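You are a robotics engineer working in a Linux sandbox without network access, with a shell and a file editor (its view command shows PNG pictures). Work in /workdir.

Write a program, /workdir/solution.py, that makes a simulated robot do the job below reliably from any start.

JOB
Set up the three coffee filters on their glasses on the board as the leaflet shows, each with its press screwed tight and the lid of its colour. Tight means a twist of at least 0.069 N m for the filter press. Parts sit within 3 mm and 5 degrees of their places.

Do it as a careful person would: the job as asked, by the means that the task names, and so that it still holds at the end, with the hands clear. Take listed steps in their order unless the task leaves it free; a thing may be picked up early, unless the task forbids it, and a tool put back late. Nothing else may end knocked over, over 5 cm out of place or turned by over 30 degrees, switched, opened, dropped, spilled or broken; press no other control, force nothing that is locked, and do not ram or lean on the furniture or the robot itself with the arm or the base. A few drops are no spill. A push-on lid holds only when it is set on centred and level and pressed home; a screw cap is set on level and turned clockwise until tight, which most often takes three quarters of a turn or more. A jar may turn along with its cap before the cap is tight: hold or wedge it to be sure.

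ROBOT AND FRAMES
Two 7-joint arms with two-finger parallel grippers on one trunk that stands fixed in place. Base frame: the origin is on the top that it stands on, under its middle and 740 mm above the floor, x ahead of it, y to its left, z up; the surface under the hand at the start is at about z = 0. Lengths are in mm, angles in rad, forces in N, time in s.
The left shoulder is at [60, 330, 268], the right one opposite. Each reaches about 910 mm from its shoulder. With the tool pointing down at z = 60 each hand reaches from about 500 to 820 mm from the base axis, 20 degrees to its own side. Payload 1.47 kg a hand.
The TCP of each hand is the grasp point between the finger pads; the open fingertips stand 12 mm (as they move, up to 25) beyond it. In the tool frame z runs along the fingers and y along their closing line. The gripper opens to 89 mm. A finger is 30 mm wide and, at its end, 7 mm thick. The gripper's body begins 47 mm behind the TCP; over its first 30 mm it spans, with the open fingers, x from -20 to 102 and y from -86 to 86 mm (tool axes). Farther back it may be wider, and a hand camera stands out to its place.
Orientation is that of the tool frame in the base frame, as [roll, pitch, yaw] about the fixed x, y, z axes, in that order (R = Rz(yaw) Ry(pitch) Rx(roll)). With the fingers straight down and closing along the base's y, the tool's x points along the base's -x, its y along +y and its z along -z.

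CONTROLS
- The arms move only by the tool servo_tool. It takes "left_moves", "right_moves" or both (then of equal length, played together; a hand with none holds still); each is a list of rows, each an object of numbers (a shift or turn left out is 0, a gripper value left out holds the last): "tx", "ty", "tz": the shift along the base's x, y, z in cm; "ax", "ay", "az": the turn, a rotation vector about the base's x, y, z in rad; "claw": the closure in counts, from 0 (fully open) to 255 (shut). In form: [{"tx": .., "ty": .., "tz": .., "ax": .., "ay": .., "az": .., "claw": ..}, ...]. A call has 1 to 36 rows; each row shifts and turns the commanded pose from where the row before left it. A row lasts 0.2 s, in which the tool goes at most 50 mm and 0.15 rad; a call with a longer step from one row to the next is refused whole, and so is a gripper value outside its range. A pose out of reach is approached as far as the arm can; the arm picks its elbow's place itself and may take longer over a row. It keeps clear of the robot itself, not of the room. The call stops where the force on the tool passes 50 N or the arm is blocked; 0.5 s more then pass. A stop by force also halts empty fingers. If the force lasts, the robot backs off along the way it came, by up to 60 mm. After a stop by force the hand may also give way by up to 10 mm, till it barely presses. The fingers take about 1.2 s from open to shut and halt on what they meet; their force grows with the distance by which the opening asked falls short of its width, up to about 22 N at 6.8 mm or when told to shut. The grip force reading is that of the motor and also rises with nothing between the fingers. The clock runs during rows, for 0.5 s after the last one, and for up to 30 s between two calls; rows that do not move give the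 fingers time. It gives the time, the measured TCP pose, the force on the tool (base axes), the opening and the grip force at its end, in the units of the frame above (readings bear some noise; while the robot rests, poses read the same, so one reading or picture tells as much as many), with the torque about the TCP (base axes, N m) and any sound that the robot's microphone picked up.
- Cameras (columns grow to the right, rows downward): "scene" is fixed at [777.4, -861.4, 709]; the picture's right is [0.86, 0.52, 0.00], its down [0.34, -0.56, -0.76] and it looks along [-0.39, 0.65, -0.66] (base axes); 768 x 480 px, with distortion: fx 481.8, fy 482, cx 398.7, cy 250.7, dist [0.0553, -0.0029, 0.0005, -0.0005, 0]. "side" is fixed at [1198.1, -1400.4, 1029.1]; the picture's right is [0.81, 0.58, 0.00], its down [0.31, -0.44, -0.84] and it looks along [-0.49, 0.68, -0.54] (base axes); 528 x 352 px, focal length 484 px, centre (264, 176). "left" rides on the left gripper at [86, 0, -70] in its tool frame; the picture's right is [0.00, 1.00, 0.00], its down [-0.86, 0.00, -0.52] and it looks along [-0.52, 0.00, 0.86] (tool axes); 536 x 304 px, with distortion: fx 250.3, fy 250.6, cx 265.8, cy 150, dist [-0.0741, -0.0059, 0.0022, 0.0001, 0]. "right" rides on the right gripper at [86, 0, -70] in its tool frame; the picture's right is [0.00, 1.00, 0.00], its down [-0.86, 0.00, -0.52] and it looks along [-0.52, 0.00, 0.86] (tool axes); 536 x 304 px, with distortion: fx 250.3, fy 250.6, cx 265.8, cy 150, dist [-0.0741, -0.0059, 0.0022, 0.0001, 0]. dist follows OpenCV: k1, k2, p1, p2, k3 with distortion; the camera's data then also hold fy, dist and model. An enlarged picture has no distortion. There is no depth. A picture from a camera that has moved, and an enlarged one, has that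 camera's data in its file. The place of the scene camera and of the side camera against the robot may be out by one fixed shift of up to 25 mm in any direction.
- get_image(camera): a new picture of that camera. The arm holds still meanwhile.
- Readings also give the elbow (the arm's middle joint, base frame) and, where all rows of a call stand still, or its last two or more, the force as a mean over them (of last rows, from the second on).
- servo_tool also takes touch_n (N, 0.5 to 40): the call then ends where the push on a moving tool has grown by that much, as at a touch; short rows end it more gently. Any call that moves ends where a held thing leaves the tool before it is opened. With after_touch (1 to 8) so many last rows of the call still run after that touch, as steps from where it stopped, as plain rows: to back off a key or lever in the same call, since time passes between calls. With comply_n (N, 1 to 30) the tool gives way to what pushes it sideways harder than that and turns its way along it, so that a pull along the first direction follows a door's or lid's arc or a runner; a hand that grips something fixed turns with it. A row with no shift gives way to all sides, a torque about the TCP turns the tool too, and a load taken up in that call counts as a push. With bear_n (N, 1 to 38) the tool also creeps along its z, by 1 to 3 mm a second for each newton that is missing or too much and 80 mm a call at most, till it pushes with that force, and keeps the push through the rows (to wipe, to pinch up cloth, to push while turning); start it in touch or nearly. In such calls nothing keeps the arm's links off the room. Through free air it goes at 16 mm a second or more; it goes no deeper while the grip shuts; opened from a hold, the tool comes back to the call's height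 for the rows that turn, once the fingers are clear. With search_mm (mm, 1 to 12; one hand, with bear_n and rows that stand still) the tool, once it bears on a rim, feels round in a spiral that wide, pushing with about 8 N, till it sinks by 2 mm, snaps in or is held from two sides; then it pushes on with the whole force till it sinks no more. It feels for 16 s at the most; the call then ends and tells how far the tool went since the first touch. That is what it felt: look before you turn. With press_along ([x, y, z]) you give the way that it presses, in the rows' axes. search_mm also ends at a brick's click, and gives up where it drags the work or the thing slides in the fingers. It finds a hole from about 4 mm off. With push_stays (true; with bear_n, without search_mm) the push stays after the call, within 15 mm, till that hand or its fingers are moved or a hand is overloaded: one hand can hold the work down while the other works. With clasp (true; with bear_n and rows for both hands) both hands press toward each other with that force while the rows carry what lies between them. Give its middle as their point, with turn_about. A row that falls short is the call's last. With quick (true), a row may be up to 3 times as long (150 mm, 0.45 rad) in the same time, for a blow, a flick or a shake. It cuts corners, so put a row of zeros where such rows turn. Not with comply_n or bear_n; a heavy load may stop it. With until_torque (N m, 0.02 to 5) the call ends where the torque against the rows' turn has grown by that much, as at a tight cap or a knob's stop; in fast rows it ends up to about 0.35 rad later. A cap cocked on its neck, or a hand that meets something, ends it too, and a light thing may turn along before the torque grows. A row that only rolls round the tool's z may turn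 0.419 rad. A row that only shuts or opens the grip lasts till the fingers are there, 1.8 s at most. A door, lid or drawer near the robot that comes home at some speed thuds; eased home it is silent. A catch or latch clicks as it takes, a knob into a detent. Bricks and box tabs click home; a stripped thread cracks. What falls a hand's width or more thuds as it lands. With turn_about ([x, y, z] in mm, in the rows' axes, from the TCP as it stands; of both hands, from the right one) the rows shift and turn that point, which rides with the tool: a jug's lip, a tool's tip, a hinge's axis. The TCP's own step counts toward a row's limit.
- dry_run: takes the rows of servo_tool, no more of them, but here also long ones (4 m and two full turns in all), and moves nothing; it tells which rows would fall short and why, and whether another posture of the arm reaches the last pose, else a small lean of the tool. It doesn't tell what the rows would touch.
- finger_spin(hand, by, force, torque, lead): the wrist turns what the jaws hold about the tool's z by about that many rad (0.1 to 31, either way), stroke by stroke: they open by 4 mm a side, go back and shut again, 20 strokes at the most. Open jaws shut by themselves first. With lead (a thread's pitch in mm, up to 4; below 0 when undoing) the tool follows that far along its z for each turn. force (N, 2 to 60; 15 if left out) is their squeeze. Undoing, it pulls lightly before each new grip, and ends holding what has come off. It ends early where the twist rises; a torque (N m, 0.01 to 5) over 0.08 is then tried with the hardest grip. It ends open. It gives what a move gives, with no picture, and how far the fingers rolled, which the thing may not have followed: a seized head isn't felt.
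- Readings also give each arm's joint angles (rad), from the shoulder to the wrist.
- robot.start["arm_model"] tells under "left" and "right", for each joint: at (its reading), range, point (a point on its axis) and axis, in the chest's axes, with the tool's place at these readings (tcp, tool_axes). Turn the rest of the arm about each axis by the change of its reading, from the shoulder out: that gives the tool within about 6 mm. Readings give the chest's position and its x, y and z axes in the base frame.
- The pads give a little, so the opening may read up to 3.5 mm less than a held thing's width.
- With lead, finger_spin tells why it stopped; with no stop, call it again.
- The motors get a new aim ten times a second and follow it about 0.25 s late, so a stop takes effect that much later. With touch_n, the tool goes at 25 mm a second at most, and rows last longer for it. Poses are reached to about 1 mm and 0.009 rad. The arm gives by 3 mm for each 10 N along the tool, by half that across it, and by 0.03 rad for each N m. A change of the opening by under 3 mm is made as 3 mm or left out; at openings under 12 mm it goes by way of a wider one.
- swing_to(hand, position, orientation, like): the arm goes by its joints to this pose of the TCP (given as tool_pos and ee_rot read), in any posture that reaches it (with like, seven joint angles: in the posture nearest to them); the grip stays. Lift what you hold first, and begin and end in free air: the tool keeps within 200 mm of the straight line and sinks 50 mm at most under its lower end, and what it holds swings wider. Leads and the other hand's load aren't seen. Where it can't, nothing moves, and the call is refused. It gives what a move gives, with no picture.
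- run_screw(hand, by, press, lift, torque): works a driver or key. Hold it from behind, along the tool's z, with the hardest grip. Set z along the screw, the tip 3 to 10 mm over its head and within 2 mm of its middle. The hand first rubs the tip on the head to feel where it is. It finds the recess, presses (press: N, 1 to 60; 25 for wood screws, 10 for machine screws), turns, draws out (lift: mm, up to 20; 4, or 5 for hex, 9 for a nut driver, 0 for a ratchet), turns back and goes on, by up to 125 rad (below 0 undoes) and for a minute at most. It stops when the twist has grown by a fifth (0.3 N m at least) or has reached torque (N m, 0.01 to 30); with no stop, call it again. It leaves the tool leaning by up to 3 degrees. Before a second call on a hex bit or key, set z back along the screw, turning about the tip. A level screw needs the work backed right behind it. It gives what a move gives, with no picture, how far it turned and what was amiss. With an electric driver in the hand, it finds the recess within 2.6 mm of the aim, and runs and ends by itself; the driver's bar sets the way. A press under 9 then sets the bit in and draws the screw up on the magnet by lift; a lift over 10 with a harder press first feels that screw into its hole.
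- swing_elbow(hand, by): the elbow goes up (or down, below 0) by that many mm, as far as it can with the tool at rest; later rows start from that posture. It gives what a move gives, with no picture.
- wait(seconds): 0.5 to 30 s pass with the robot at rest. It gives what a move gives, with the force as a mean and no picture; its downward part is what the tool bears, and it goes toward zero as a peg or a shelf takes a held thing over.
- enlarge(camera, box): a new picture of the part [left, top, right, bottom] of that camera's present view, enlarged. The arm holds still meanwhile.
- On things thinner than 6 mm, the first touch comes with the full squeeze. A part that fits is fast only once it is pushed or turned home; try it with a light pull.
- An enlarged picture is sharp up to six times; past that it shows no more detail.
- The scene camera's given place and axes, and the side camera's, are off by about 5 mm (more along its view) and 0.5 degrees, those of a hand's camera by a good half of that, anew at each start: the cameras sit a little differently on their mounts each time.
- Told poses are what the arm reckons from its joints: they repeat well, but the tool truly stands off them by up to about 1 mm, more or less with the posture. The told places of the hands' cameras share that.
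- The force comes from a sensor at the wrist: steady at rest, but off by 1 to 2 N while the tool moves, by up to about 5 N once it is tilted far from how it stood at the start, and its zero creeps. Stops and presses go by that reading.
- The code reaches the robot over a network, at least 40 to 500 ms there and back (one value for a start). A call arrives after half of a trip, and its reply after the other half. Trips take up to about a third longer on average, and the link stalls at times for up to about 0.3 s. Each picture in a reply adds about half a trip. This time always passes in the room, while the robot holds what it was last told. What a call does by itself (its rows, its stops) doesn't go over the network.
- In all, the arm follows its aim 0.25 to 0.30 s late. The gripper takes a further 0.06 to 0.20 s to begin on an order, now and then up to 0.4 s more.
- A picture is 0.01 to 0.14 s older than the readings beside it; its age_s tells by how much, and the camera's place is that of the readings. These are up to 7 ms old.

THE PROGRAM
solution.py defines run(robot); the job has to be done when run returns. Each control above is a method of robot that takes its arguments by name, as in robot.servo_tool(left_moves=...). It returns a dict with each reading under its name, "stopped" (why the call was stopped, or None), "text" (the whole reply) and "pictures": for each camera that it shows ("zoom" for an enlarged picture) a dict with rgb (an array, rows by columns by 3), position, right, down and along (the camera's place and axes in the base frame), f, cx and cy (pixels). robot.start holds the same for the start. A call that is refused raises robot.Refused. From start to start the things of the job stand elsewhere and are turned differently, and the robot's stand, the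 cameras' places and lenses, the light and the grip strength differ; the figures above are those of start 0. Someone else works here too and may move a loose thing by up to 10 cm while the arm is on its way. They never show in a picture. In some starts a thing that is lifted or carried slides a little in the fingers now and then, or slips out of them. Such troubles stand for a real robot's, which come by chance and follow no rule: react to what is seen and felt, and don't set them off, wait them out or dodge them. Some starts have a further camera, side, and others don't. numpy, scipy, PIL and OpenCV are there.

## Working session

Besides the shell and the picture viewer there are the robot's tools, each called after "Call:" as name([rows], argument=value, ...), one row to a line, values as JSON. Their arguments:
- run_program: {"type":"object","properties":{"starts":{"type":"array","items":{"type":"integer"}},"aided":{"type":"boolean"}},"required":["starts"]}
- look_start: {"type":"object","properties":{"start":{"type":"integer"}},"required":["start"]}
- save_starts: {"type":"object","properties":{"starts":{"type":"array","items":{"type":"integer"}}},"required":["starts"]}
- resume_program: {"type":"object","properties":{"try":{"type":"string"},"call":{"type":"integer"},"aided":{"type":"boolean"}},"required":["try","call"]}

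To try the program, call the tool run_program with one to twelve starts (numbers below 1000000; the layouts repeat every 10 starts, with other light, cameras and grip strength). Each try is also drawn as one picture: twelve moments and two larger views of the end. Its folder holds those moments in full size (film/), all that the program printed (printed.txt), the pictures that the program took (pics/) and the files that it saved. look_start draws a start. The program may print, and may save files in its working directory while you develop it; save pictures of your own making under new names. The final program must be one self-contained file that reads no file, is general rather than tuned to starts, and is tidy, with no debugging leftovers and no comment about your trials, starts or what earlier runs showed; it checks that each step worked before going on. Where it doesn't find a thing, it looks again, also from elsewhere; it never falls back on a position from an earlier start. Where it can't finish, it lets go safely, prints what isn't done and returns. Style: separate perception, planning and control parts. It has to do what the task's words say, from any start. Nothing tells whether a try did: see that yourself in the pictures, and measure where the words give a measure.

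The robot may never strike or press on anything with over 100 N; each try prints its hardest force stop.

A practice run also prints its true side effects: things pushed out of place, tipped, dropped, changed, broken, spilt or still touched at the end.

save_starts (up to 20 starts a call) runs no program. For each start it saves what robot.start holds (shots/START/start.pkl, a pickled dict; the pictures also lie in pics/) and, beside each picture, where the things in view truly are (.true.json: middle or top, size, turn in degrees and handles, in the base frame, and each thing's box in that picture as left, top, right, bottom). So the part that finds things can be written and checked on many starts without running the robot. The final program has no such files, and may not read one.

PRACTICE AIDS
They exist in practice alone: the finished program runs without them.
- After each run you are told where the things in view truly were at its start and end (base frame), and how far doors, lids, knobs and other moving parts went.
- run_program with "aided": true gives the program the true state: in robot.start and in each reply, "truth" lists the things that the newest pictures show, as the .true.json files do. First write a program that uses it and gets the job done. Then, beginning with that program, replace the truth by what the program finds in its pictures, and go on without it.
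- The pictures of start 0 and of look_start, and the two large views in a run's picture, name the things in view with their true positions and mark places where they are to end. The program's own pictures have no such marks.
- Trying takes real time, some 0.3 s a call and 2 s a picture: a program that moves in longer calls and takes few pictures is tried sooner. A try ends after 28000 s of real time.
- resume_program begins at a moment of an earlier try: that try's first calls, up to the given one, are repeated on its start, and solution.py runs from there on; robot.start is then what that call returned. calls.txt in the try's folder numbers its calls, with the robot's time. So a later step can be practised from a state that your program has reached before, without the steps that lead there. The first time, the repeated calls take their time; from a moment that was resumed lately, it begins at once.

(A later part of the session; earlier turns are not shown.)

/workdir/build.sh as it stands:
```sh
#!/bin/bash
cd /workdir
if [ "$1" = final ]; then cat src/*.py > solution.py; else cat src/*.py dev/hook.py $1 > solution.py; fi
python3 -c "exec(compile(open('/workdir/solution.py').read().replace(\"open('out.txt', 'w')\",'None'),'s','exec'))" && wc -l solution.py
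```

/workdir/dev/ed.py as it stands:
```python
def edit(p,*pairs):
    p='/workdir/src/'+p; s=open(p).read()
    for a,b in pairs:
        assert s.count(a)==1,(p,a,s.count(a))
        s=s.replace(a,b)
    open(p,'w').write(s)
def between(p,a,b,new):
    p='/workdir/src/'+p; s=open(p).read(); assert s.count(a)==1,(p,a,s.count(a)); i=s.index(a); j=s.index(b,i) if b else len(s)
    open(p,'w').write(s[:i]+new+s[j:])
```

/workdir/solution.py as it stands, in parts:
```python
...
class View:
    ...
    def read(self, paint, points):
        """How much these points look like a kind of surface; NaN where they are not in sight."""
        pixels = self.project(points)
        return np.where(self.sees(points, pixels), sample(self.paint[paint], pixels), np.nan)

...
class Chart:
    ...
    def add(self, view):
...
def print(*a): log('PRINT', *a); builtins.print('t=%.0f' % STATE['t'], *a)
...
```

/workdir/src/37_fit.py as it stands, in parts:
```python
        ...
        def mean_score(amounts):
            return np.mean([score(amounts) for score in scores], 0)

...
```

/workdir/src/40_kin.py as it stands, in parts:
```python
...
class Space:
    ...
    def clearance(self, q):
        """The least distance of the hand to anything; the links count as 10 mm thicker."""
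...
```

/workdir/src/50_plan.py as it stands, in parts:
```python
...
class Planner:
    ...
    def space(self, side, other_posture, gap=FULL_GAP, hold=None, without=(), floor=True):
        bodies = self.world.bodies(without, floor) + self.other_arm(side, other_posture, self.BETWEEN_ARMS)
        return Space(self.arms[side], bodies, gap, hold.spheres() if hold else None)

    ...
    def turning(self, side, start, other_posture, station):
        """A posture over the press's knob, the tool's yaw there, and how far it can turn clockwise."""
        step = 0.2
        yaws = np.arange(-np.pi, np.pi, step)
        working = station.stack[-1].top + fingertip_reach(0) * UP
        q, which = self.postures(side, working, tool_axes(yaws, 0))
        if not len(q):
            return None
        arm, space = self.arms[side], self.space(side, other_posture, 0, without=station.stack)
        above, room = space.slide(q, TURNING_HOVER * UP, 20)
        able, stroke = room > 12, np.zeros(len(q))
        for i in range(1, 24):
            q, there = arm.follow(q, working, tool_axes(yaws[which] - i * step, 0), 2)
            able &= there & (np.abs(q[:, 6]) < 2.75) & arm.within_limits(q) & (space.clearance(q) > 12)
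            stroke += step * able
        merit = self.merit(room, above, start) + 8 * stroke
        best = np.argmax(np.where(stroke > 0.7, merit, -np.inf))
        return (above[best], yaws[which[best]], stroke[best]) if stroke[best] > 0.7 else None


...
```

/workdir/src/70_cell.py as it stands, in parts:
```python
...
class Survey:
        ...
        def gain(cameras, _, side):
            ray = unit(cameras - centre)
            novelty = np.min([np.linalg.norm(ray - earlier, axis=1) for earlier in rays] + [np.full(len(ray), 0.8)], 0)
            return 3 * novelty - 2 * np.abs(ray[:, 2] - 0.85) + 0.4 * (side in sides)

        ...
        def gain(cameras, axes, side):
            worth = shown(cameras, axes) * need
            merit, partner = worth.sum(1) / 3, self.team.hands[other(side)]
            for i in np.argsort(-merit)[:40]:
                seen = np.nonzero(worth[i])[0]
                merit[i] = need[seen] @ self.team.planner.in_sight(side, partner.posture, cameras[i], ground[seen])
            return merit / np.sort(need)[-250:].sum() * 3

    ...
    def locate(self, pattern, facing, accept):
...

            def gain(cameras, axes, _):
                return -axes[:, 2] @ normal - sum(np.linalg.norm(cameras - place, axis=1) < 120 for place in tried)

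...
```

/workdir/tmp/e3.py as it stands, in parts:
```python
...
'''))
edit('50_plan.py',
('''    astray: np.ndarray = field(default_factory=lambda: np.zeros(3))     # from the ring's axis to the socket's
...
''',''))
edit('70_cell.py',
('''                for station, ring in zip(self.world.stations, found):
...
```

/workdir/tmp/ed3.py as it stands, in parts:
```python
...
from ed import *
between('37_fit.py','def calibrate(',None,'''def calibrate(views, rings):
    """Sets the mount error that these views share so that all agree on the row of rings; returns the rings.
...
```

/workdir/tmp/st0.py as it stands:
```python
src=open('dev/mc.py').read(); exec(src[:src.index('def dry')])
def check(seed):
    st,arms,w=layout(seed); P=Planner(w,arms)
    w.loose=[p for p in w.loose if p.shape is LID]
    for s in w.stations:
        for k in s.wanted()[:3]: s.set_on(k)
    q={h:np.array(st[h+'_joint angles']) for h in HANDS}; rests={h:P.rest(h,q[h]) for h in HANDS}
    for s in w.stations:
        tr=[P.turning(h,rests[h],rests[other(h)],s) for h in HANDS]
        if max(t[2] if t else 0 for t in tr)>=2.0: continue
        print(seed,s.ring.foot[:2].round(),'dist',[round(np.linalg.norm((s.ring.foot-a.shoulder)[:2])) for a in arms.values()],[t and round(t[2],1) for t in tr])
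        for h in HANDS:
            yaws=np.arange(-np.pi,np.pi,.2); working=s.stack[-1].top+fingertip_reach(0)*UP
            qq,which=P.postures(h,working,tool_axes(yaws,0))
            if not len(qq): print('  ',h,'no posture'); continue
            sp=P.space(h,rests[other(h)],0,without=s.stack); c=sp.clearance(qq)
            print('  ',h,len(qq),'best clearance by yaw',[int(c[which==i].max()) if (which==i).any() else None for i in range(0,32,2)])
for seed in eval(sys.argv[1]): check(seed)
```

```bash
cd /workdir && cat > tmp/e4.py <<'EOF'
import sys; sys.path.insert(0,'dev')
from ed import *
edit('50_plan.py',
('''        able, stroke = room > 12, np.zeros(len(q))
''','''        margin = np.clip(room.max() - 10, self.LEAST, 12)
        able, stroke = room > margin, np.zeros(len(q))
'''),
('(space.clearance(q) > 12)','(space.clearance(q) > margin)'))
EOF
python tmp/e4.py; python tmp/st0.py "list(range(6,300,10))" | grep dist| cut -c1-200; cat src/34_find.py
```

```text
36 [198. 286.] dist [145, 631] [np.float64(1.6), None]
56 [183. 294.] dist [128, 636] [None, None]
86 [ 176. -258.] dist [599, 136] [None, None]
136 [ 173. -260.] dist [600, 133] [None, None]
156 [ 149. -299.] dist [635, 95] [None, None]
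176 [201. 300.] dist [144, 646] [np.float64(2.0), None]
266 [192. 275.] dist [143, 620] [np.float64(2.0), None]
276 [ 200. -275.] dist [621, 151] [None, np.float64(2.0)]
# ======================================================================================
# Perception: finding the leaflet, the board and the parts by their colours
# ======================================================================================

def seen_mean(values):
    """The mean over the last axis of the values in sight, and which share of them is."""
    seen = np.isfinite(values)
    return np.where(seen, values, 0).sum(-1) / np.maximum(seen.sum(-1), 1), seen.mean(-1)


def lattice(*axes):
    return np.stack(np.meshgrid(*axes, indexing="ij"), -1).reshape(-1, len(axes)).astype(float)


def climb(score, start, steps, rounds):
    """Follows a score uphill on ever finer lattices: the best arguments and their score."""
    offsets = lattice(*[(0, -1, 1)] * len(start)) * steps
    for _ in range(rounds):
        for _ in range(6):
            scores = score(start + offsets)
            start = start + offsets[np.argmax(scores)]
            if np.argmax(scores) == 0:
                break
        offsets = offsets / 2
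    return start, scores.max()


def placed(poses, points):
    """Points given in a thing's own axes, for each (x, y, yaw) of that thing."""
    x, y, yaw = poses.T[..., None]
    c, s = np.cos(yaw), np.sin(yaw)
    return np.stack([x + c * points[:, 0] - s * points[:, 1], y + s * points[:, 0] + c * points[:, 1],
                     points[:, 2] + 0 * x], -1)


class Pattern:
    """A rigid thing on the table, as two sets of points that must each show their paint."""

    def __init__(self, first, second, anchor, good_score):
        self.patches, self.anchor, self.good_score = (first, second), np.array([anchor], float), good_score

    def score(self, views, poses, stride=1):
        total, weight = 0, 0.3
        for view in views:
            (a, a_seen), (b, b_seen) = (seen_mean(view.read(paint, placed(poses, points[::stride])))
                                        for paint, points in self.patches)
            total, weight = total + a * b * a_seen * b_seen, weight + a_seen * b_seen
        return total / weight

    def find(self, views, table):
        """The best (x, y, yaw) on the table and its score. The anchor is a point with the first paint."""
        ground = ground_grid(12).reshape(-1, 3)
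        ground = ground[within(table, ground, -30)]
        votes, _ = seen_mean(np.stack([view.read(self.patches[0][0], ground + self.anchor * UP) for view in views], -1))
        spots = ground[np.argsort(-votes)[:min(2500, max(1, np.sum(votes > 0.3)))]]
        poses = lattice(np.zeros(1), np.zeros(1), np.arange(48) * np.pi / 24)
        poses[:, :2] = -placed(poses, self.anchor)[:, 0, :2]
        poses = (spots[:, None] + poses).reshape(-1, 3)
        poses = poses[np.argsort(-self.score(views, poses, 7))[:3000]]
        return self.refine(views, poses[np.argmax(self.score(views, poses))])

    def refine(self, views, pose):
        return climb(lambda poses: self.score(views, poses), pose, np.array([8, 8, 0.05]), 4)


def leaflet_pattern():
    """The three dark boards printed on the leaflet, and the blank paper about them."""
    dark = np.vstack([lattice(np.linspace(60, 189, 10), (51, 89)), lattice((61, 103, 146, 188), (62, 78)),
                      np.linspace((-186, 202), (-120, 183), 8), np.linspace((-80, 58), (20, 27), 8)])
    blank = np.vstack([lattice(np.linspace(62, 190, 7), (25, 39, 101, 115)), lattice((48, 204), (52, 70, 88)),
                       np.linspace((-176, 220), (-116, 204), 5), np.linspace((-192, 184), (-132, 163), 5),
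                       np.linspace((-88, 42), (-10, 15), 5), lattice((70, 130, 190), (288,))])
    flat = Leaflet(np.zeros(3), 0.0)
    return Pattern(("wood", flat.at(*dark.T)), ("paper", flat.at(*blank.T)), flat.at(103, 70), 0.45)


def board_pattern():
    """The board's top and the table about it."""
    inside = np.vstack([lattice(np.linspace(-145, 145, 13), (-45, 45), (20,)),
                        lattice((-145, -135, -45, 45, 135, 145), (-22, 0, 22), (20,))])
    outside = np.vstack([lattice(np.linspace(-145, 145, 13), (-62, 62), (10,)),
                         lattice((-163, 163), np.linspace(-45, 45, 9), (10,))])
    return Pattern(("wood", inside), ("table", outside), (45, 0, 20), 0.3)


LEAFLET_PATTERN, BOARD_PATTERN = leaflet_pattern(), board_pattern()
PANEL = np.array([[81.0, 70.0], [124.5, 70.0], [168.0, 70.0]])


def read_colours(view, leaflet):
    """The colours of the three filters in the leaflet's view from above, left to right; or None."""
    spots = PANEL[:, None] + 8 * heading(np.arange(12) * np.pi / 6)[:, :2]
    points = leaflet.at(spots[..., 0], spots[..., 1])
    shares = np.array([np.nan_to_num(view.read(colour, points)).mean(-1) for colour in COLOURS])
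    rows, columns = linear_sum_assignment(-shares.T)
    return [COLOURS[i] for i in columns] if shares[columns, rows].min() > 0.25 else None


@lru_cache(None)
def silhouettes(shape):
    """Offsets from the middle that lie inside and just outside the outline, for every 10 degrees of view."""
    inside, outside = [], []
    for angle in np.radians(np.arange(0, 181, 10)):
        mask = np.zeros((161, 161), np.uint8)
        for z in np.arange(0.25, shape.height, 0.5):
            radius = shape.radius_at(z)
            cv2.ellipse(mask, (80, round(80 + (z - shape.height / 2) * np.sin(angle))),
                        (round(radius), round(radius * abs(np.cos(angle)))), 0, 0, 360, 1, -1)
        beyond = ndimage.distance_transform_edt(mask == 0) - ndimage.distance_transform_edt(mask)
        for points, chosen in ((inside, beyond < -2.5), (outside, (beyond > 4) & (beyond < 9))):
            offsets = np.argwhere(chosen)[:, ::-1] - 80.0
            points.append(offsets[(np.arange(40) * 0.618034 % 1 * len(offsets)).astype(int)])
    return np.array(inside), np.array(outside)


def likeness(view, shape, colour, middles, axis=UP):
    """How well a part at each of these places explains the picture (up to 1), and how well it is seen."""
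    rays = unit(view.position - middles)
    across = unit(np.cross(axis, rays) + 1e-6)
    plane = np.stack([across, np.cross(rays, across)], -2)
    which = np.round(np.degrees(np.arccos(np.clip(np.sum(rays * axis, -1), -1, 1))) / 10).astype(int)
    inside, outside = (view.read(colour, middles[:, None] + offsets[which] @ plane) for offsets in silhouettes(shape))
    behind = np.sort(outside, -1)[np.arange(len(outside)), np.isfinite(outside).sum(-1) // 2, None]
    (covered, seen), (spilled, seen_about) = (seen_mean(ramp(v - behind, 0.04, 0.16)) for v in (inside, outside))
    return covered - spilled, ramp(seen, 0.5, 0.9) * ramp(seen_about, 0.3, 0.7)


KINDS = [(GLASS, "pale"), (PRESS, "pale")] + [(shape, colour) for shape in (CUP, LID) for colour in COLOURS]


class Chart:
    """Gathers from views, for each spot of the table, the evidence that a part stands there."""
    STEP = 4

    def __init__(self, table, level, rings, fallen=()):
        """level gives the height of the top at points of the table; fallen holds the kinds that may be lying.

        The insides of the rings are left out.
        """
        self.fallen = fallen
        low, high = table.min(0), table.max(0)
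        x, y = np.meshgrid(*(np.arange(low[i], high[i], self.STEP) for i in (0, 1)), indexing="ij")
        self.ground = np.stack([x, y, 0 * x], -1)
        self.ground[..., 2] = level(self.ground)
        self.on_table = within(table, self.ground, 15)
        for ring in rings:
            self.on_table &= np.linalg.norm((self.ground - ring.foot) * FLAT, axis=-1) > 22
        self.evidence = {kind: np.zeros(x.shape) for kind in KINDS}
        self.looks = {kind: np.zeros(x.shape) for kind in KINDS}

    def add(self, view):
        for shape, colour in KINDS:
            middles = self.ground + shape.height / 2 * UP
            core = view.read(colour, middles)
            seen = ndimage.uniform_filter(np.isfinite(core).astype(float), 9)
            sharp = ramp(view.pixels_per_mm(middles) * unit(view.position - middles)[..., 2], 0.15, 0.4)
            weight, score = ramp(seen, 0.7, 1) * sharp, np.zeros(core.shape)
            darkest = ndimage.minimum_filter(ndimage.uniform_filter(np.nan_to_num(core, nan=1), 3), 25)
            likely = (ndimage.uniform_filter(np.nan_to_num(core), 7) - darkest > 0.09) & self.on_table & (weight > 0)
            if likely.any():
                axes = shape.resting_axes(12) if (shape, colour) in self.fallen else [UP]
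                spots = self.ground[likely]
                scores, shares = np.stack([likeness(view, shape, colour, spots + shape.middle_height(axis) * UP, axis)
                                           for axis in axes], 1)
                score[likely] = np.max(scores * (shares >= 0.8 * shares[0]), 0)
                weight[likely] *= shares[0]
            self.evidence[shape, colour] += weight * np.maximum(score, 0)
            self.looks[shape, colour] += weight

    def looks_at(self, points):
        """How many good looks these points of the table have had."""
        cells = (points - self.ground[0, 0])[..., 1::-1] / self.STEP
        return np.nan_to_num(sample(np.minimum.reduce(list(self.looks.values())), cells))

    def parts(self, least=0.3):
        """The parts that the evidence points to, the surest first, each with its score and its count of looks."""
        found = []
        for kind in KINDS:
            score = self.evidence[kind] / (self.looks[kind] + 0.25)
            peaks = (score > least) & (score == ndimage.maximum_filter(score, 9))
            found += [(Thing(*kind, self.ground[i]), score[i], self.looks[kind][i]) for i in zip(*np.nonzero(peaks))]
        kept = []
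        for entry in sorted(found, key=lambda entry: -entry[1] - 0.2 * (entry[0].shape is GLASS and entry[1] > 0.5)):
            if not any(overlap(entry[0], thing) for thing, _, _ in kept):
                kept.append(entry)
        return kept


def apart(one, another):
    """How far two things are from each other, as seen from above."""
    return np.linalg.norm((one.middle - another.middle)[:2])


def overlap(one, another):
    return apart(one, another) < 0.8 * (one.shape.radius + another.shape.radius)


def explains(part, sign):
    """Whether a part accounts for a sign on the chart."""
    return part.colour == sign.colour and apart(part, sign) < (16 if part.standing else 20)


def within(corners, points, margin):
    """Which points lie at least so far inside a convex outline."""
    outward = heading(np.arange(72) * np.pi / 36)
    return np.all(points @ outward.T < (corners @ outward.T).max(0) - margin, -1)
```

```bash
cd /workdir && ./build.sh final && awk 'length>120{print FILENAME": "FNR}' solution.py; python - <<'EOF'
import ast,re,collections
s=open('solution.py').read(); t=ast.parse(s)
words=collections.Counter(re.findall(r'[A-Za-z_]\w*',s))
names=set()
for n in ast.walk(t):
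    if isinstance(n,(ast.FunctionDef,ast.ClassDef)): names.add(n.name)
    elif isinstance(n,ast.alias): names.add(n.asname or n.name)
    elif isinstance(n,ast.Name) and isinstance(n.ctx,ast.Store): names.add(n.id)
    elif isinstance(n,ast.Attribute) and isinstance(n.ctx,ast.Store): names.add(n.attr)
print('once:',[n for n in names if words[n]<2])
for f in ast.walk(t):
    if isinstance(f,ast.FunctionDef):
        st={n.id for n in ast.walk(f) if isinstance(n,ast.Name) and isinstance(n.ctx,ast.Store)}|{a.arg for a in f.args.args}
        ld={n.id for n in ast.walk(f) if isinstance(n,ast.Name) and isinstance(n.ctx,ast.Load)}
        if u:=st-ld-{'_','self','cls'}: print(f.name,u)
EOF
grep -n -i -E "truth|open\(|pickle|start [0-9]|trial|debug|todo|print\(" solution.py | cut -c1-140; tail -c 300 solution.py | cat -A | tail -3
```

```text
2435 solution.py
once: ['__str__']
gain {'cameras'}
655:            trials = lattice(*(np.arange(-int(r), int(r) + 1) for r in ranges))
656:            start = trials[np.argmax(mean_score(trials))]
2155:                print(f"Setback: {trouble}")
2435:    print("Not done: " + "; ".join(job.undone()) if job.undone() else "The three filters are set up.")
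    job.run()$
    job.clear_away()$
    print("Not done: " + "; ".join(job.undone()) if job.undone() else "The three filters are set up.")$
```

```bash
cd /workdir && cat > tmp/e5.py <<'EOF'
import sys; sys.path.insert(0,'dev')
from ed import *
edit('37_fit.py', ('trials = lattice','grid = lattice'), ('trials[np.argmax(mean_score(trials))]','grid[np.argmax(mean_score(grid))]'))
edit('70_cell.py', ('''        def gain(cameras, axes, _):
            novelty''','''        def gain(_cameras, axes, _side):
            novelty'''))
EOF
python tmp/e5.py; ./build.sh; df -h /workdir | tail -1; du -sh runs | tail -1
```

```text
2514 solution.py
/dev/vda        252G  5.2G   76G   7% /
3.5G	runs
```

Call:
run_program(starts=[200,201,202,203,204,205,206,207,208,209,213,215], aided=true)

```text
start 200: the program ran to its end; ended at 717 s after 499 calls; force stops 0; side effects: none; picture: runs/052_start200/film.png
truly, at the start (base frame, mm): serving board middle [343.0, -243.0, 14.0], turned -39.0 degrees; small glass middle [334.0, -62.0, 38.0], turned -46.0 degrees; red filter cup middle [615.0, -369.0, 27.0], turned -44.0 degrees; red filter lid middle [98.0, -123.0, 21.0], turned -18.0 degrees; small glass middle [193.0, 40.0, 38.0], turned -50.0 degrees; gold filter cup middle [725.0, -390.0, 27.0], turned -50.0 degrees; gold filter lid middle [194.0, -82.0, 21.0], turned -32.0 degrees; small glass middle [270.0, 103.0, 38.0], turned -34.0 degrees; blue filter cup middle [550.0, -269.0, 27.0], turned -38.0 degrees; blue filter lid middle [83.0, 114.0, 21.0], turned -40.0 degrees; filter press middle [441.0, -436.0, 23.0], turned -26.0 degrees; filter press middle [545.0, -510.0, 23.0], turned -36.0 degrees; filter press middle [628.0, -529.0, 23.0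], turned -13.0 degrees; leaflet middle [588.0, -34.0, 133.0], turned -34.0 degrees
truly, at the end (base frame, mm): serving board middle [343.0, -243.0, 14.0], turned -39.0 degrees; small glass middle [417.0, -302.0, 58.0], turned 5.0 degrees; red filter cup middle [269.0, -183.0, 116.0], turned -22.0 degrees; red filter lid middle [270.0, -183.0, 158.0], turned -19.0 degrees; small glass middle [343.0, -243.0, 58.0], turned -28.0 degrees; gold filter cup middle [343.0, -242.0, 116.0], turned -27.0 degrees; gold filter lid middle [343.0, -242.0, 158.0], turned -9.0 degrees; small glass middle [268.0, -183.0, 58.0], turned -62.0 degrees; blue filter cup middle [417.0, -302.0, 116.0], turned -51.0 degrees; blue filter lid middle [417.0, -302.0, 158.0], turned 116.0 degrees; filter press middle [269.0, -183.0, 134.0], turned -48.0 degrees; filter press middle [343.0, -242.0, 134.0], turned -15.0 degrees; filter press middle [417.0, -302.0, 134.0], turned 7.0 degrees
t=717 The three filters are set up.

start 201: the program ran to its end; ended at 1168 s after 704 calls; force stops 0; side effects: none; picture: runs/052_start201/film.png
truly, at the start (base frame, mm): serving board middle [401.0, 47.0, 14.0], turned 173.0 degrees; small glass middle [556.0, -150.0, 38.0], turned -170.0 degrees; red filter cup middle [96.0, -85.0, 27.0], turned 176.0 degrees; red filter lid middle [626.0, -58.0, 21.0], turned 178.0 degrees; small glass middle [684.0, -164.0, 38.0], turned 147.0 degrees; gold filter cup middle [-24.0, -125.0, 27.0], turned 155.0 degrees; gold filter lid middle [647.0, 70.0, 21.0], turned 178.0 degrees; small glass middle [809.0, -166.0, 38.0], turned -179.0 degrees; blue filter cup middle [261.0, -132.0, 27.0], turned 148.0 degrees; blue filter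 lid middle [769.0, 29.0, 21.0], turned -171.0 degrees; filter press middle [173.0, 74.0, 23.0], turned 157.0 degrees; filter press middle [113.0, -1.0, 23.0], turned -142.0 degrees; filter press middle [89.0, 69.0, 23.0], turned 174.0 degrees; leaflet middle [515.0, -332.0, 133.0], turned -178.0 degrees
truly, at the end (base frame, mm): serving board middle [401.0, 47.0, 14.0], turned 173.0 degrees; small glass middle [307.0, 59.0, 58.0], turned -160.0 degrees; red filter cup middle [496.0, 35.0, 116.0], turned -57.0 degrees; red filter lid middle [496.0, 35.0, 158.0], turned -167.0 degrees; small glass middle [403.0, 47.0, 58.0], turned -96.0 degrees; gold filter cup middle [403.0, 47.0, 116.0], turned 132.0 degrees; gold filter lid middle [403.0, 46.0, 158.0], turned -98.0 degrees; small glass middle [496.0, 35.0, 58.0], turned 130.0 degrees; blue filter cup middle [307.0, 58.0, 116.0], turned 127.0 degrees; blue filter lid middle [308.0, 58.0, 158.0], turned -54.0 degrees; filter press middle [403.0, 47.0, 134.0], turned 153.0 degrees; filter press middle [496.0, 35.0, 134.0], turned 120.0 degrees; filter press middle [307.0, 58.0, 134.0], turned 168.0 degrees; leaflet middle [515.0, -332.0, 133.0], turned -178.0 degrees
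t=246 Setback: things on the table have moved
t=313 Setback: things on the table have moved
t=437 Setback: the right arm was stopped: stopped (right hand): the held thing left the tool; the commanded pose is now the measured one
t=558 Setback: things on the table have moved
t=1168 The three filters are set up.

start 202: the program ran to its end; ended at 1036 s after 559 calls; force stops 0; side effects: none; picture: runs/052_start202/film.png
truly, at the start (base frame, mm): serving board middle [383.0, -20.0, 14.0], turned -180.0 degrees; small glass middle [604.0, -128.0, 38.0], turned 174.0 degrees; red filter cup middle [140.0, -189.0, 27.0], turned -151.0 degrees; red filter lid middle [661.0, 105.0, 21.0], turned -162.0 degrees; small glass middle [709.0, -105.0, 38.0], turned 174.0 degrees; gold filter cup middle [5.0, -155.0, 27.0], turned -147.0 degrees; gold filter lid middle [667.0, -1.0, 21.0], turned 152.0 degrees; small glass middle [798.0, -125.0, 38.0], turned -143.0 degrees; blue filter cup middle [129.0, -86.0, 27.0], turned 157.0 degrees; blue filter lid middle [815.0, 63.0, 21.0], turned 173.0 degrees; filter press middle [178.0, 2.0, 23.0], turned -151.0 degrees; filter press middle [146.0, 122.0, 23.0], turned 174.0 degrees; filter press middle [17.0, 117.0, 23.0], turned -166.0 degrees; leaflet middle [507.0, -324.0, 133.0], turned -165.0 degrees
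truly, at the end (base frame, mm): serving board middle [383.0, -20.0, 14.0], turned -180.0 degrees; small glass middle [289.0, -21.0, 58.0], turned -92.0 degrees; red filter cup middle [478.0, -20.0, 116.0], turned 107.0 degrees; red filter lid middle [479.0, -21.0, 158.0], turned -127.0 degrees; small glass middle [385.0, -21.0, 58.0], turned -104.0 degrees; gold filter cup middle [385.0, -21.0, 116.0], turned 167.0 degrees; gold filter lid middle [384.0, -21.0, 158.0], turned 128.0 degrees; small glass middle [479.0, -21.0, 58.0], turned -38.0 degrees; blue filter cup middle [289.0, -21.0, 116.0], turned -177.0 degrees; blue filter lid middle [289.0, -22.0, 158.0], turned 41.0 degrees; filter press middle [478.0, -20.0, 134.0], turned -109.0 degrees; filter press middle [385.0, -21.0, 134.0], turned 46.0 degrees; leaflet middle [507.0, -324.0, 133.0], turned -165.0 degrees
t=290 Setback: things on the table have moved
t=1036 The three filters are set up.

start 203: the program ran to its end; ended at 830 s after 558 calls; force stops 0; side effects: none; picture: runs/052_start203/film.png
truly, at the start (base frame, mm): serving board middle [454.0, 25.0, 14.0], turned 174.0 degrees; small glass middle [606.0, -102.0, 38.0], turned 174.0 degrees; red filter cup middle [219.0, -132.0, 27.0], turned -170.0 degrees; red filter lid middle [763.0, 179.0, 21.0], turned 153.0 degrees; small glass middle [712.0, -56.0, 38.0], turned -165.0 degrees; gold filter cup middle [97.0, -76.0, 27.0], turned -175.0 degrees; gold filter lid middle [703.0, 47.0, 21.0], turned 157.0 degrees; small glass middle [857.0, -19.0, 38.0], turned -166.0 degrees; blue filter cup middle [346.0, -146.0, 27.0], turned -180.0 degrees; blue filter lid middle [833.0, 76.0, 21.0], turned -170.0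 degrees; filter press middle [237.0, -26.0, 23.0], turned 168.0 degrees; filter press middle [245.0, 68.0, 23.0], turned -163.0 degrees; filter press middle [25.0, 133.0, 23.0], turned 173.0 degrees; leaflet middle [500.0, -335.0, 133.0], turned -180.0 degrees
truly, at the end (base frame, mm): serving board middle [454.0, 25.0, 14.0], turned 174.0 degrees; small glass middle [359.0, 35.0, 58.0], turned -164.0 degrees; red filter cup middle [548.0, 15.0, 116.0], turned 71.0 degrees; red filter lid middle [549.0, 16.0, 158.0], turned 70.0 degrees; small glass middle [454.0, 25.0, 58.0], turned -107.0 degrees; gold filter cup middle [454.0, 26.0, 116.0], turned -32.0 degrees; gold filter lid middle [454.0, 25.0, 158.0], turned 145.0 degrees; small glass middle [547.0, 14.0, 58.0], turned -74.0 degrees; blue filter cup middle [359.0, 35.0, 116.0], turned -159.0 degrees; blue filter lid middle [359.0, 35.0, 158.0], turned 58.0 degrees; filter press middle [548.0, 15.0, 134.0], turned 124.0 degrees; filter press middle [454.0, 26.0, 134.0], turned 139.0 degrees; filter press middle [359.0, 35.0, 134.0], turned -89.0 degrees; leaflet middle [500.0, -335.0, 133.0], turned -180.0 degrees
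t=283 Setback: the right hand did not arrive: stopped in row 4 (right hand): the held thing left the tool; the commanded pose is now the measured one
t=830 The three filters are set up.

start 204: the program ran to its end; ended at 689 s after 506 calls; force stops 0; side effects: none; picture: runs/052_start204/film.png
truly, at the start (base frame, mm): serving board middle [382.0, 43.0, 14.0], turned -175.0 degrees; small glass middle [607.0, -169.0, 38.0], turned 163.0 degrees; red filter cup middle [137.0, -159.0, 27.0], turned -177.0 degrees; red filter lid middle [735.0, 99.0, 21.0], turned 164.0 degrees; small glass middle [698.0, -180.0, 38.0], turned -168.0 degrees; gold filter cup middle [26.0, -129.0, 27.0], turned 162.0 degrees; gold filter lid middle [625.0, -11.0, 21.0], turned -164.0 degrees; small glass middle [726.0, -85.0, 38.0], turned -167.0 degrees; blue filter cup middle [285.0, -92.0, 27.0], turned -171.0 degrees; blue filter lid middle [751.0, -2.0, 21.0], turned -155.0 degrees; filter press middle [165.0, 1.0, 23.0], turned -161.0 degrees; filter press middle [83.0, -27.0, 23.0], turned 170.0 degrees; filter press middle [70.0, 126.0, 23.0], turned -163.0 degrees; leaflet middle [387.0, -338.0, 133.0], turned -174.0 degrees
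truly, at the end (base frame, mm): serving board middle [382.0, 43.0, 14.0], turned -175.0 degrees; small glass middle [287.0, 34.0, 58.0], turned -141.0 degrees; red filter cup middle [477.0, 51.0, 116.0], turned 16.0 degrees; red filter lid middle [477.0, 50.0, 158.0], turned 68.0 degrees; small glass middle [383.0, 42.0, 58.0], turned -63.0 degrees; gold filter cup middle [382.0, 42.0, 116.0], turned -99.0 degrees; gold filter lid middle [382.0, 43.0, 158.0], turned -164.0 degrees; small glass middle [477.0, 51.0, 58.0], turned -97.0 degrees; blue filter cup middle [288.0, 34.0, 116.0], turned -170.0 degrees; blue filter lid middle [287.0, 34.0, 158.0], turned 61.0 degrees; filter press middle [477.0, 51.0, 134.0], turned -65.0 degrees; filter press middle [288.0, 34.0, 134.0], turned 122.0 degrees; filter press middle [382.0, 42.0, 134.0], turned 129.0 degrees; leaflet middle [387.0, -338.0, 133.0], turned -174.0 degrees
t=689 The three filters are set up.

start 205: the program ran to its end; ended at 724 s after 507 calls; force stops 0; side effects: none; picture: runs/052_start205/film.png
truly, at the start (base frame, mm): serving board middle [396.0, -35.0, 14.0], turned -155.0 degrees; small glass middle [612.0, -95.0, 38.0], turned -164.0 degrees; red filter cup middle [178.0, -162.0, 27.0], turned -172.0 degrees; red filter lid middle [741.0, 103.0, 21.0], turned -169.0 degrees; small glass middle [712.0, -62.0, 38.0], turned 163.0 degrees; gold filter cup middle [14.0, -208.0, 27.0], turned -178.0 degrees; gold filter lid middle [495.0, 140.0, 21.0], turned -158.0 degrees; small glass middle [812.0, -84.0, 38.0], turned -171.0 degrees; blue filter cup middle [181.0, -54.0, 27.0], turned 173.0 degrees; blue filter lid middle [828.0, 71.0, 21.0], turned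 148.0 degrees; filter press middle [200.0, 62.0, 23.0], turned 173.0 degrees; filter press middle [97.0, -7.0, 23.0], turned 148.0 degrees; filter press middle [-3.0, -110.0, 23.0], turned -142.0 degrees; leaflet middle [439.0, -325.0, 133.0], turned -178.0 degrees
truly, at the end (base frame, mm): serving board middle [396.0, -35.0, 14.0], turned -155.0 degrees; small glass middle [309.0, -75.0, 58.0], turned -35.0 degrees; red filter cup middle [482.0, 4.0, 116.0], turned 69.0 degrees; red filter lid middle [481.0, 4.0, 158.0], turned 94.0 degrees; small glass middle [395.0, -35.0, 58.0], turned 88.0 degrees; gold filter cup middle [395.0, -36.0, 116.0], turned 159.0 degrees; gold filter lid middle [395.0, -37.0, 158.0], turned 178.0 degrees; small glass middle [481.0, 5.0, 58.0], turned -89.0 degrees; blue filter cup middle [309.0, -75.0, 116.0], turned -167.0 degrees; blue filter lid middle [309.0, -76.0, 158.0], turned 17.0 degrees; filter press middle [482.0, 4.0, 134.0], turned 105.0 degrees; filter press middle [309.0, -75.0, 134.0], turned 99.0 degrees; filter press middle [395.0, -36.0, 134.0], turned 137.0 degrees; leaflet middle [439.0, -325.0, 133.0], turned -178.0 degrees
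t=724 The three filters are set up.

start 206: the program ran to its end; ended at 827 s after 484 calls; force stops 0; side effects: none; picture: runs/052_start206/film.png
truly, at the start (base frame, mm): serving board middle [292.0, 297.0, 14.0], turned -150.0 degrees; small glass middle [492.0, 388.0, 38.0], turned -141.0 degrees; red filter cup middle [112.0, 27.0, 27.0], turned -134.0 degrees; red filter lid middle [355.0, 525.0, 21.0], turned -145.0 degrees; small glass middle [617.0, 372.0, 38.0], turned -156.0 degrees; gold filter cup middle [121.0, -113.0, 27.0], turned -146.0 degrees; gold filter lid middle [436.0, 447.0, 21.0], turned -116.0 degrees; small glass middle [650.0, 497.0, 38.0], turned -163.0 degrees; blue filter cup middle [214.0, 59.0, 27.0], turned -154.0 degrees; blue filter lid middle [582.0, 590.0, 21.0], turned -150.0 degrees; filter press middle [136.0, 160.0, 23.0], turned -151.0 degrees; filter press middle [22.0, 160.0, 23.0], turned -143.0 degrees; filter press middle [79.0, -49.0, 23.0], turned -125.0 degrees; leaflet middle [436.0, 61.0, 133.0], turned -135.0 degrees
truly, at the end (base frame, mm): serving board middle [292.0, 297.0, 14.0], turned -150.0 degrees; small glass middle [209.0, 251.0, 58.0], turned 60.0 degrees; red filter cup middle [376.0, 345.0, 116.0], turned 114.0 degrees; red filter lid middle [375.0, 345.0, 158.0], turned 131.0 degrees; small glass middle [293.0, 298.0, 58.0], turned -74.0 degrees; gold filter cup middle [293.0, 298.0, 116.0], turned -46.0 degrees; gold filter lid middle [293.0, 297.0, 158.0], turned -68.0 degrees; small glass middle [375.0, 345.0, 58.0], turned 124.0 degrees; blue filter cup middle [209.0, 251.0, 116.0], turned 37.0 degrees; blue filter lid middle [210.0, 251.0, 158.0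], turned 29.0 degrees; filter press middle [293.0, 298.0, 134.0], turned -146.0 degrees; filter press middle [209.0, 251.0, 134.0], turned 157.0 degrees; filter press middle [376.0, 345.0, 134.0], turned 4.0 degrees
t=827 The three filters are set up.

start 207: the program ran to its end; ended at 932 s after 526 calls; force stops 0; side effects: none; picture: runs/052_start207/film.png
truly, at the start (base frame, mm): serving board middle [359.0, 198.0, 14.0], turned -134.0 degrees; small glass middle [550.0, 303.0, 38.0], turned -157.0 degrees; red filter cup middle [219.0, -84.0, 27.0], turned -141.0 degrees; red filter lid middle [485.0, 472.0, 21.0], turned -154.0 degrees; small glass middle [613.0, 367.0, 38.0], turned -151.0 degrees; gold filter cup middle [102.0, -153.0, 27.0], turned -150.0 degrees; gold filter lid middle [320.0, 372.0, 21.0], turned -111.0 degrees; small glass middle [757.0, 384.0, 38.0], turned -163.0 degrees; blue filter cup middle [255.0, 0.0, 27.0], turned -135.0 degrees; blue filter lid middle [631.0, 487.0, 21.0], turned -154.0 degrees; filter press middle [154.0, 118.0, 23.0], turned -99.0 degrees; filter press middle [182.0, 41.0, 23.0], turned -114.0 degrees; filter press middle [136.0, -12.0, 23.0], turned -109.0 degrees; leaflet middle [576.0, 49.0, 133.0], turned -146.0 degrees
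truly, at the end (base frame, mm): serving board middle [359.0, 198.0, 14.0], turned -134.0 degrees; small glass middle [294.0, 131.0, 58.0], turned 129.0 degrees; red filter cup middle [425.0, 266.0, 116.0], turned -13.0 degrees; red filter lid middle [425.0, 267.0, 158.0], turned 169.0 degrees; small glass middle [360.0, 199.0, 58.0], turned 136.0 degrees; gold filter cup middle [360.0, 199.0, 116.0], turned -119.0 degrees; gold filter lid middle [360.0, 199.0, 158.0], turned 129.0 degrees; small glass middle [425.0, 267.0, 58.0], turned 135.0 degrees; blue filter cup middle [294.0, 130.0, 116.0], turned -121.0 degrees; blue filter lid middle [294.0, 130.0, 158.0], turned 111.0 degrees; filter press middle [294.0, 130.0, 134.0], turned -165.0 degrees; filter press middle [360.0, 199.0, 134.0], turned 168.0 degrees; filter press middle [425.0, 266.0, 134.0], turned -109.0 degrees
t=932 The three filters are set up.

start 208: the program ran to its end; ended at 734 s after 551 calls; force stops 0; side effects: none; picture: runs/052_start208/film.png
truly, at the start (base frame, mm): serving board middle [381.0, 206.0, 14.0], turned -156.0 degrees; small glass middle [571.0, 308.0, 38.0], turned -130.0 degrees; red filter cup middle [191.0, -62.0, 27.0], turned -123.0 degrees; red filter lid middle [498.0, 514.0, 21.0], turned -109.0 degrees; small glass middle [621.0, 383.0, 38.0], turned -147.0 degrees; gold filter cup middle [144.0, -145.0, 27.0], turned -121.0 degrees; gold filter lid middle [507.0, 394.0, 21.0], turned -125.0 degrees; small glass middle [716.0, 449.0, 38.0], turned -124.0 degrees; blue filter cup middle [369.0, -54.0, 27.0], turned -163.0 degrees; blue filter lid middle [605.0, 511.0, 21.0], turned -134.0 degrees; filter press middle [171.0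, 115.0, 23.0], turned -157.0 degrees; filter press middle [120.0, 61.0, 23.0], turned -111.0 degrees; filter press middle [46.0, -98.0, 23.0], turned -140.0 degrees; leaflet middle [647.0, 63.0, 133.0], turned -132.0 degrees
truly, at the end (base frame, mm): serving board middle [381.0, 206.0, 14.0], turned -156.0 degrees; small glass middle [295.0, 168.0, 58.0], turned -168.0 degrees; red filter cup middle [470.0, 244.0, 116.0], turned -29.0 degrees; red filter lid middle [469.0, 244.0, 158.0], turned 131.0 degrees; small glass middle [382.0, 206.0, 58.0], turned 171.0 degrees; gold filter cup middle [382.0, 205.0, 116.0], turned -83.0 degrees; gold filter lid middle [382.0, 205.0, 158.0], turned -89.0 degrees; small glass middle [469.0, 244.0, 58.0], turned -162.0 degrees; blue filter cup middle [295.0, 167.0, 116.0], turned -124.0 degrees; blue filter lid middle [295.0, 167.0, 158.0], turned -167.0 degrees; filter press middle [382.0, 205.0, 134.0], turned -156.0 degrees; filter press middle [470.0, 244.0, 134.0], turned -122.0 degrees; filter press middle [295.0, 167.0, 134.0], turned -121.0 degrees
t=77 Setback: the glass is not where it was
t=734 The three filters are set up.

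start 209: the program ran to its end; ended at 730 s after 556 calls; force stops 0; side effects: none; picture: runs/052_start209/film.png
truly, at the start (base frame, mm): serving board middle [332.0, -185.0, 14.0], turned -82.0 degrees; small glass middle [459.0, -69.0, 38.0], turned -110.0 degrees; red filter cup middle [433.0, -512.0, 27.0], turned -91.0 degrees; red filter lid middle [172.0, 123.0, 21.0], turned -74.0 degrees; small glass middle [468.0, 104.0, 38.0], turned -85.0 degrees; gold filter cup middle [457.0, -595.0, 27.0], turned -93.0 degrees; gold filter lid middle [195.0, -75.0, 21.0], turned -118.0 degrees; small glass middle [490.0, 196.0, 38.0], turned -58.0 degrees; blue filter cup middle [457.0, -425.0, 27.0], turned -68.0 degrees; blue filter lid middle [314.0, 229.0, 21.0], turned -57.0 degrees; filter press middle [340.0, -439.0, 23.0], turned -75.0 degrees; filter press middle [169.0, -502.0, 23.0], turned -112.0 degrees; filter press middle [301.0, -530.0, 23.0], turned -75.0 degrees; leaflet middle [636.0, -188.0, 133.0], turned -87.0 degrees
truly, at the end (base frame, mm): serving board middle [332.0, -185.0, 14.0], turned -82.0 degrees; small glass middle [320.0, -90.0, 58.0], turned -51.0 degrees; red filter cup middle [320.0, -89.0, 116.0], turned -116.0 degrees; red filter lid middle [319.0, -90.0, 158.0], turned -60.0 degrees; small glass middle [333.0, -184.0, 58.0], turned -63.0 degrees; gold filter cup middle [333.0, -184.0, 116.0], turned 42.0 degrees; gold filter lid middle [333.0, -184.0, 158.0], turned 120.0 degrees; small glass middle [346.0, -278.0, 58.0], turned -49.0 degrees; blue filter cup middle [346.0, -278.0, 116.0], turned -12.0 degrees; blue filter lid middle [346.0, -278.0, 158.0], turned -57.0 degrees; filter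 press middle [333.0, -184.0, 134.0], turned -23.0 degrees; filter press middle [346.0, -278.0, 134.0], turned -120.0 degrees; filter press middle [320.0, -89.0, 134.0], turned 0.0 degrees
t=204 Setback: things on the table have moved
t=730 The three filters are set up.

start 213: the program ran to its end; ended at 1039 s after 626 calls; force stops 0; side effects: none; picture: runs/052_start213/film.png
truly, at the start (base frame, mm): serving board middle [454.0, 25.0, 14.0], turned 174.0 degrees; small glass middle [606.0, -102.0, 38.0], turned 174.0 degrees; red filter cup middle [219.0, -132.0, 27.0], turned -170.0 degrees; red filter lid middle [763.0, 179.0, 21.0], turned 153.0 degrees; small glass middle [712.0, -56.0, 38.0], turned -165.0 degrees; gold filter cup middle [97.0, -76.0, 27.0], turned -175.0 degrees; gold filter lid middle [703.0, 47.0, 21.0], turned 157.0 degrees; small glass middle [857.0, -19.0, 38.0], turned -166.0 degrees; blue filter cup middle [346.0, -146.0, 27.0], turned -180.0 degrees; blue filter lid middle [833.0, 76.0, 21.0], turned -170.0 degrees; filter press middle [237.0, -26.0, 23.0], turned 168.0 degrees; filter press middle [245.0, 68.0, 23.0], turned -163.0 degrees; filter press middle [25.0, 133.0, 23.0], turned 173.0 degrees; leaflet middle [500.0, -335.0, 133.0], turned -180.0 degrees
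truly, at the end (base frame, mm): serving board middle [454.0, 25.0, 14.0], turned 174.0 degrees; small glass middle [454.0, 26.0, 58.0], turned -128.0 degrees; red filter cup middle [548.0, 16.0, 116.0], turned -54.0 degrees; red filter lid middle [548.0, 16.0, 158.0], turned 72.0 degrees; small glass middle [359.0, 36.0, 58.0], turned -60.0 degrees; gold filter cup middle [454.0, 26.0, 116.0], turned 177.0 degrees; gold filter lid middle [453.0, 26.0, 158.0], turned -107.0 degrees; small glass middle [547.0, 16.0, 58.0], turned -61.0 degrees; blue filter cup middle [359.0, 36.0, 116.0], turned -107.0 degrees; blue filter lid middle [359.0, 36.0, 158.0], turned -98.0 degrees; filter press middle [548.0, 16.0, 134.0], turned 174.0 degrees; filter press middle [454.0, 26.0, 134.0], turned 142.0 degrees; filter press middle [359.0, 36.0, 134.0], turned -89.0 degrees; leaflet middle [500.0, -335.0, 133.0], turned -180.0 degrees
t=159 Setback: the right hand did not arrive: stopped in row 4 (right hand): the held thing left the tool; the commanded pose is now the measured one
t=1039 The three filters are set up.

start 215: the program ran to its end; ended at 797 s after 519 calls; force stops 0; side effects: none; picture: runs/052_start215/film.png
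truly, at the start (base frame, mm): serving board middle [396.0, -35.0, 14.0], turned -155.0 degrees; small glass middle [612.0, -95.0, 38.0], turned -164.0 degrees; red filter cup middle [178.0, -162.0, 27.0], turned -172.0 degrees; red filter lid middle [741.0, 103.0, 21.0], turned -169.0 degrees; small glass middle [712.0, -62.0, 38.0], turned 163.0 degrees; gold filter cup middle [14.0, -208.0, 27.0], turned -178.0 degrees; gold filter lid middle [495.0, 140.0, 21.0], turned -158.0 degrees; small glass middle [812.0, -84.0, 38.0], turned -171.0 degrees; blue filter cup middle [181.0, -54.0, 27.0], turned 173.0 degrees; blue filter lid middle [828.0, 71.0, 21.0], turned 148.0 degrees; filter press middle [200.0, 62.0, 23.0], turned 173.0 degrees; filter press middle [97.0, -7.0, 23.0], turned 148.0 degrees; filter press middle [-3.0, -110.0, 23.0], turned -142.0 degrees; leaflet middle [439.0, -325.0, 133.0], turned -178.0 degrees
truly, at the end (base frame, mm): serving board middle [396.0, -35.0, 14.0], turned -155.0 degrees; small glass middle [310.0, -76.0, 58.0], turned -107.0 degrees; red filter cup middle [484.0, 5.0, 116.0], turned -63.0 degrees; red filter lid middle [483.0, 4.0, 158.0], turned -122.0 degrees; small glass middle [397.0, -35.0, 58.0], turned -44.0 degrees; gold filter cup middle [396.0, -35.0, 116.0], turned -33.0 degrees; gold filter lid middle [396.0, -36.0, 158.0], turned 130.0 degrees; small glass middle [484.0, 5.0, 58.0], turned 152.0 degrees; blue filter cup middle [310.0, -76.0, 116.0], turned -174.0 degrees; blue filter lid middle [311.0, -76.0, 158.0], turned 17.0 degrees; filter press middle [396.0, -35.0, 134.0], turned 126.0 degrees; filter press middle [484.0, 5.0, 134.0], turned 59.0 degrees; filter press middle [310.0, -76.0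, 134.0], turned -127.0 degrees; leaflet middle [439.0, -325.0, 133.0], turned -178.0 degrees
t=797 The three filters are set up.
```

```bash
cd /workdir && ./build.sh final && wc -l solution.py && python -c "import ast;ast.parse(open('solution.py').read())" && grep -n -i "truth\|open(\|pickle\|\.json\|imwrite\|hook" solution.py | head -20; cat dev/brief.sh; ls runs | tail -8
```

```text
2435 solution.py
2435 solution.py
#!/bin/bash
for d in "$@"; do echo "== $d"; grep -E "took|IDENT|SLID|SITS.*False|PRINT|REFUSED|Trace|Error|end cpu" $d/out.txt | cut -c1-200 | awk '/took/{printf "%s%s:%s/%s/%s ", $(NF-5), ($(NF-6)=="took"?"":"-" $(NF-6)), substr($(NF-4),1,1), $(NF-2), $NF; next} {print ""; print}' | grep -v '^$' | grep -v "IDENT.*None -> None"; done
052_start204
052_start205
052_start206
052_start207
052_start208
052_start209
052_start213
052_start215
```

```bash
cd /workdir && ./build.sh final && cat build.sh && md5sum solution.py && grep -c -i "truth" solution.py; tail -40 solution.py
```

```text
2435 solution.py
#!/bin/bash
cd /workdir
if [ "$1" = final ]; then cat src/*.py > solution.py; else cat src/*.py dev/hook.py $1 > solution.py; fi
python3 -c "exec(compile(open('/workdir/solution.py').read().replace(\"open('out.txt', 'w')\",'None'),'s','exec'))" && wc -l solution.py
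3597d2bd750c5819d689741bafe3e3cb  solution.py
0
        hand.glide(hand.aim - hold.standoff * lay.axes[:, 2] + 10 * UP, speed=50)
        hand.rise(CLEAR_HEIGHT)
        return lay.spot

    def let_go(self):
        """Sets down what is still held and gets the hand clear, as far as that can be done."""
        hand = self.team.hands[self.team.busy]
        with suppress(Trouble):
            if self.load and hand.gap > self.load.hold.width - 4:
                hand.back_off()
                self.set_down()
        with suppress(Trouble):
            if self.load and hand.gap > self.load.hold.width - 4:
                hand.feel(hand.position * FLAT, 3, 25)
        self.load = None
        with suppress(Trouble):
            if hand.position[2] < CLEAR_HEIGHT + 40:
                hand.set_gap(max(hand.gap + 12, 30))
                hand.back_off()
                hand.rise(CLEAR_HEIGHT)

    def clear_away(self):
        with suppress(Trouble):
            self.team.engage(other(self.team.busy), self.team.rests())

    def undone(self):
        """What is still to do, in words."""
        if not self.world.stations:
            return ["everything, as the board was not found"]
        lacking = [f"the {shape.name} of the {station.colour} filter" for station in self.world.stations
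                   for shape, _ in station.wanted()]
        return lacking + [f"tightening the press of the {station.colour} filter" for station in self.world.stations
                          if not station.tight]


def run(robot):
    job = Job(robot)
    job.run()
    job.clear_away()
    print("Not done: " + "; ".join(job.undone()) if job.undone() else "The three filters are set up.")
```

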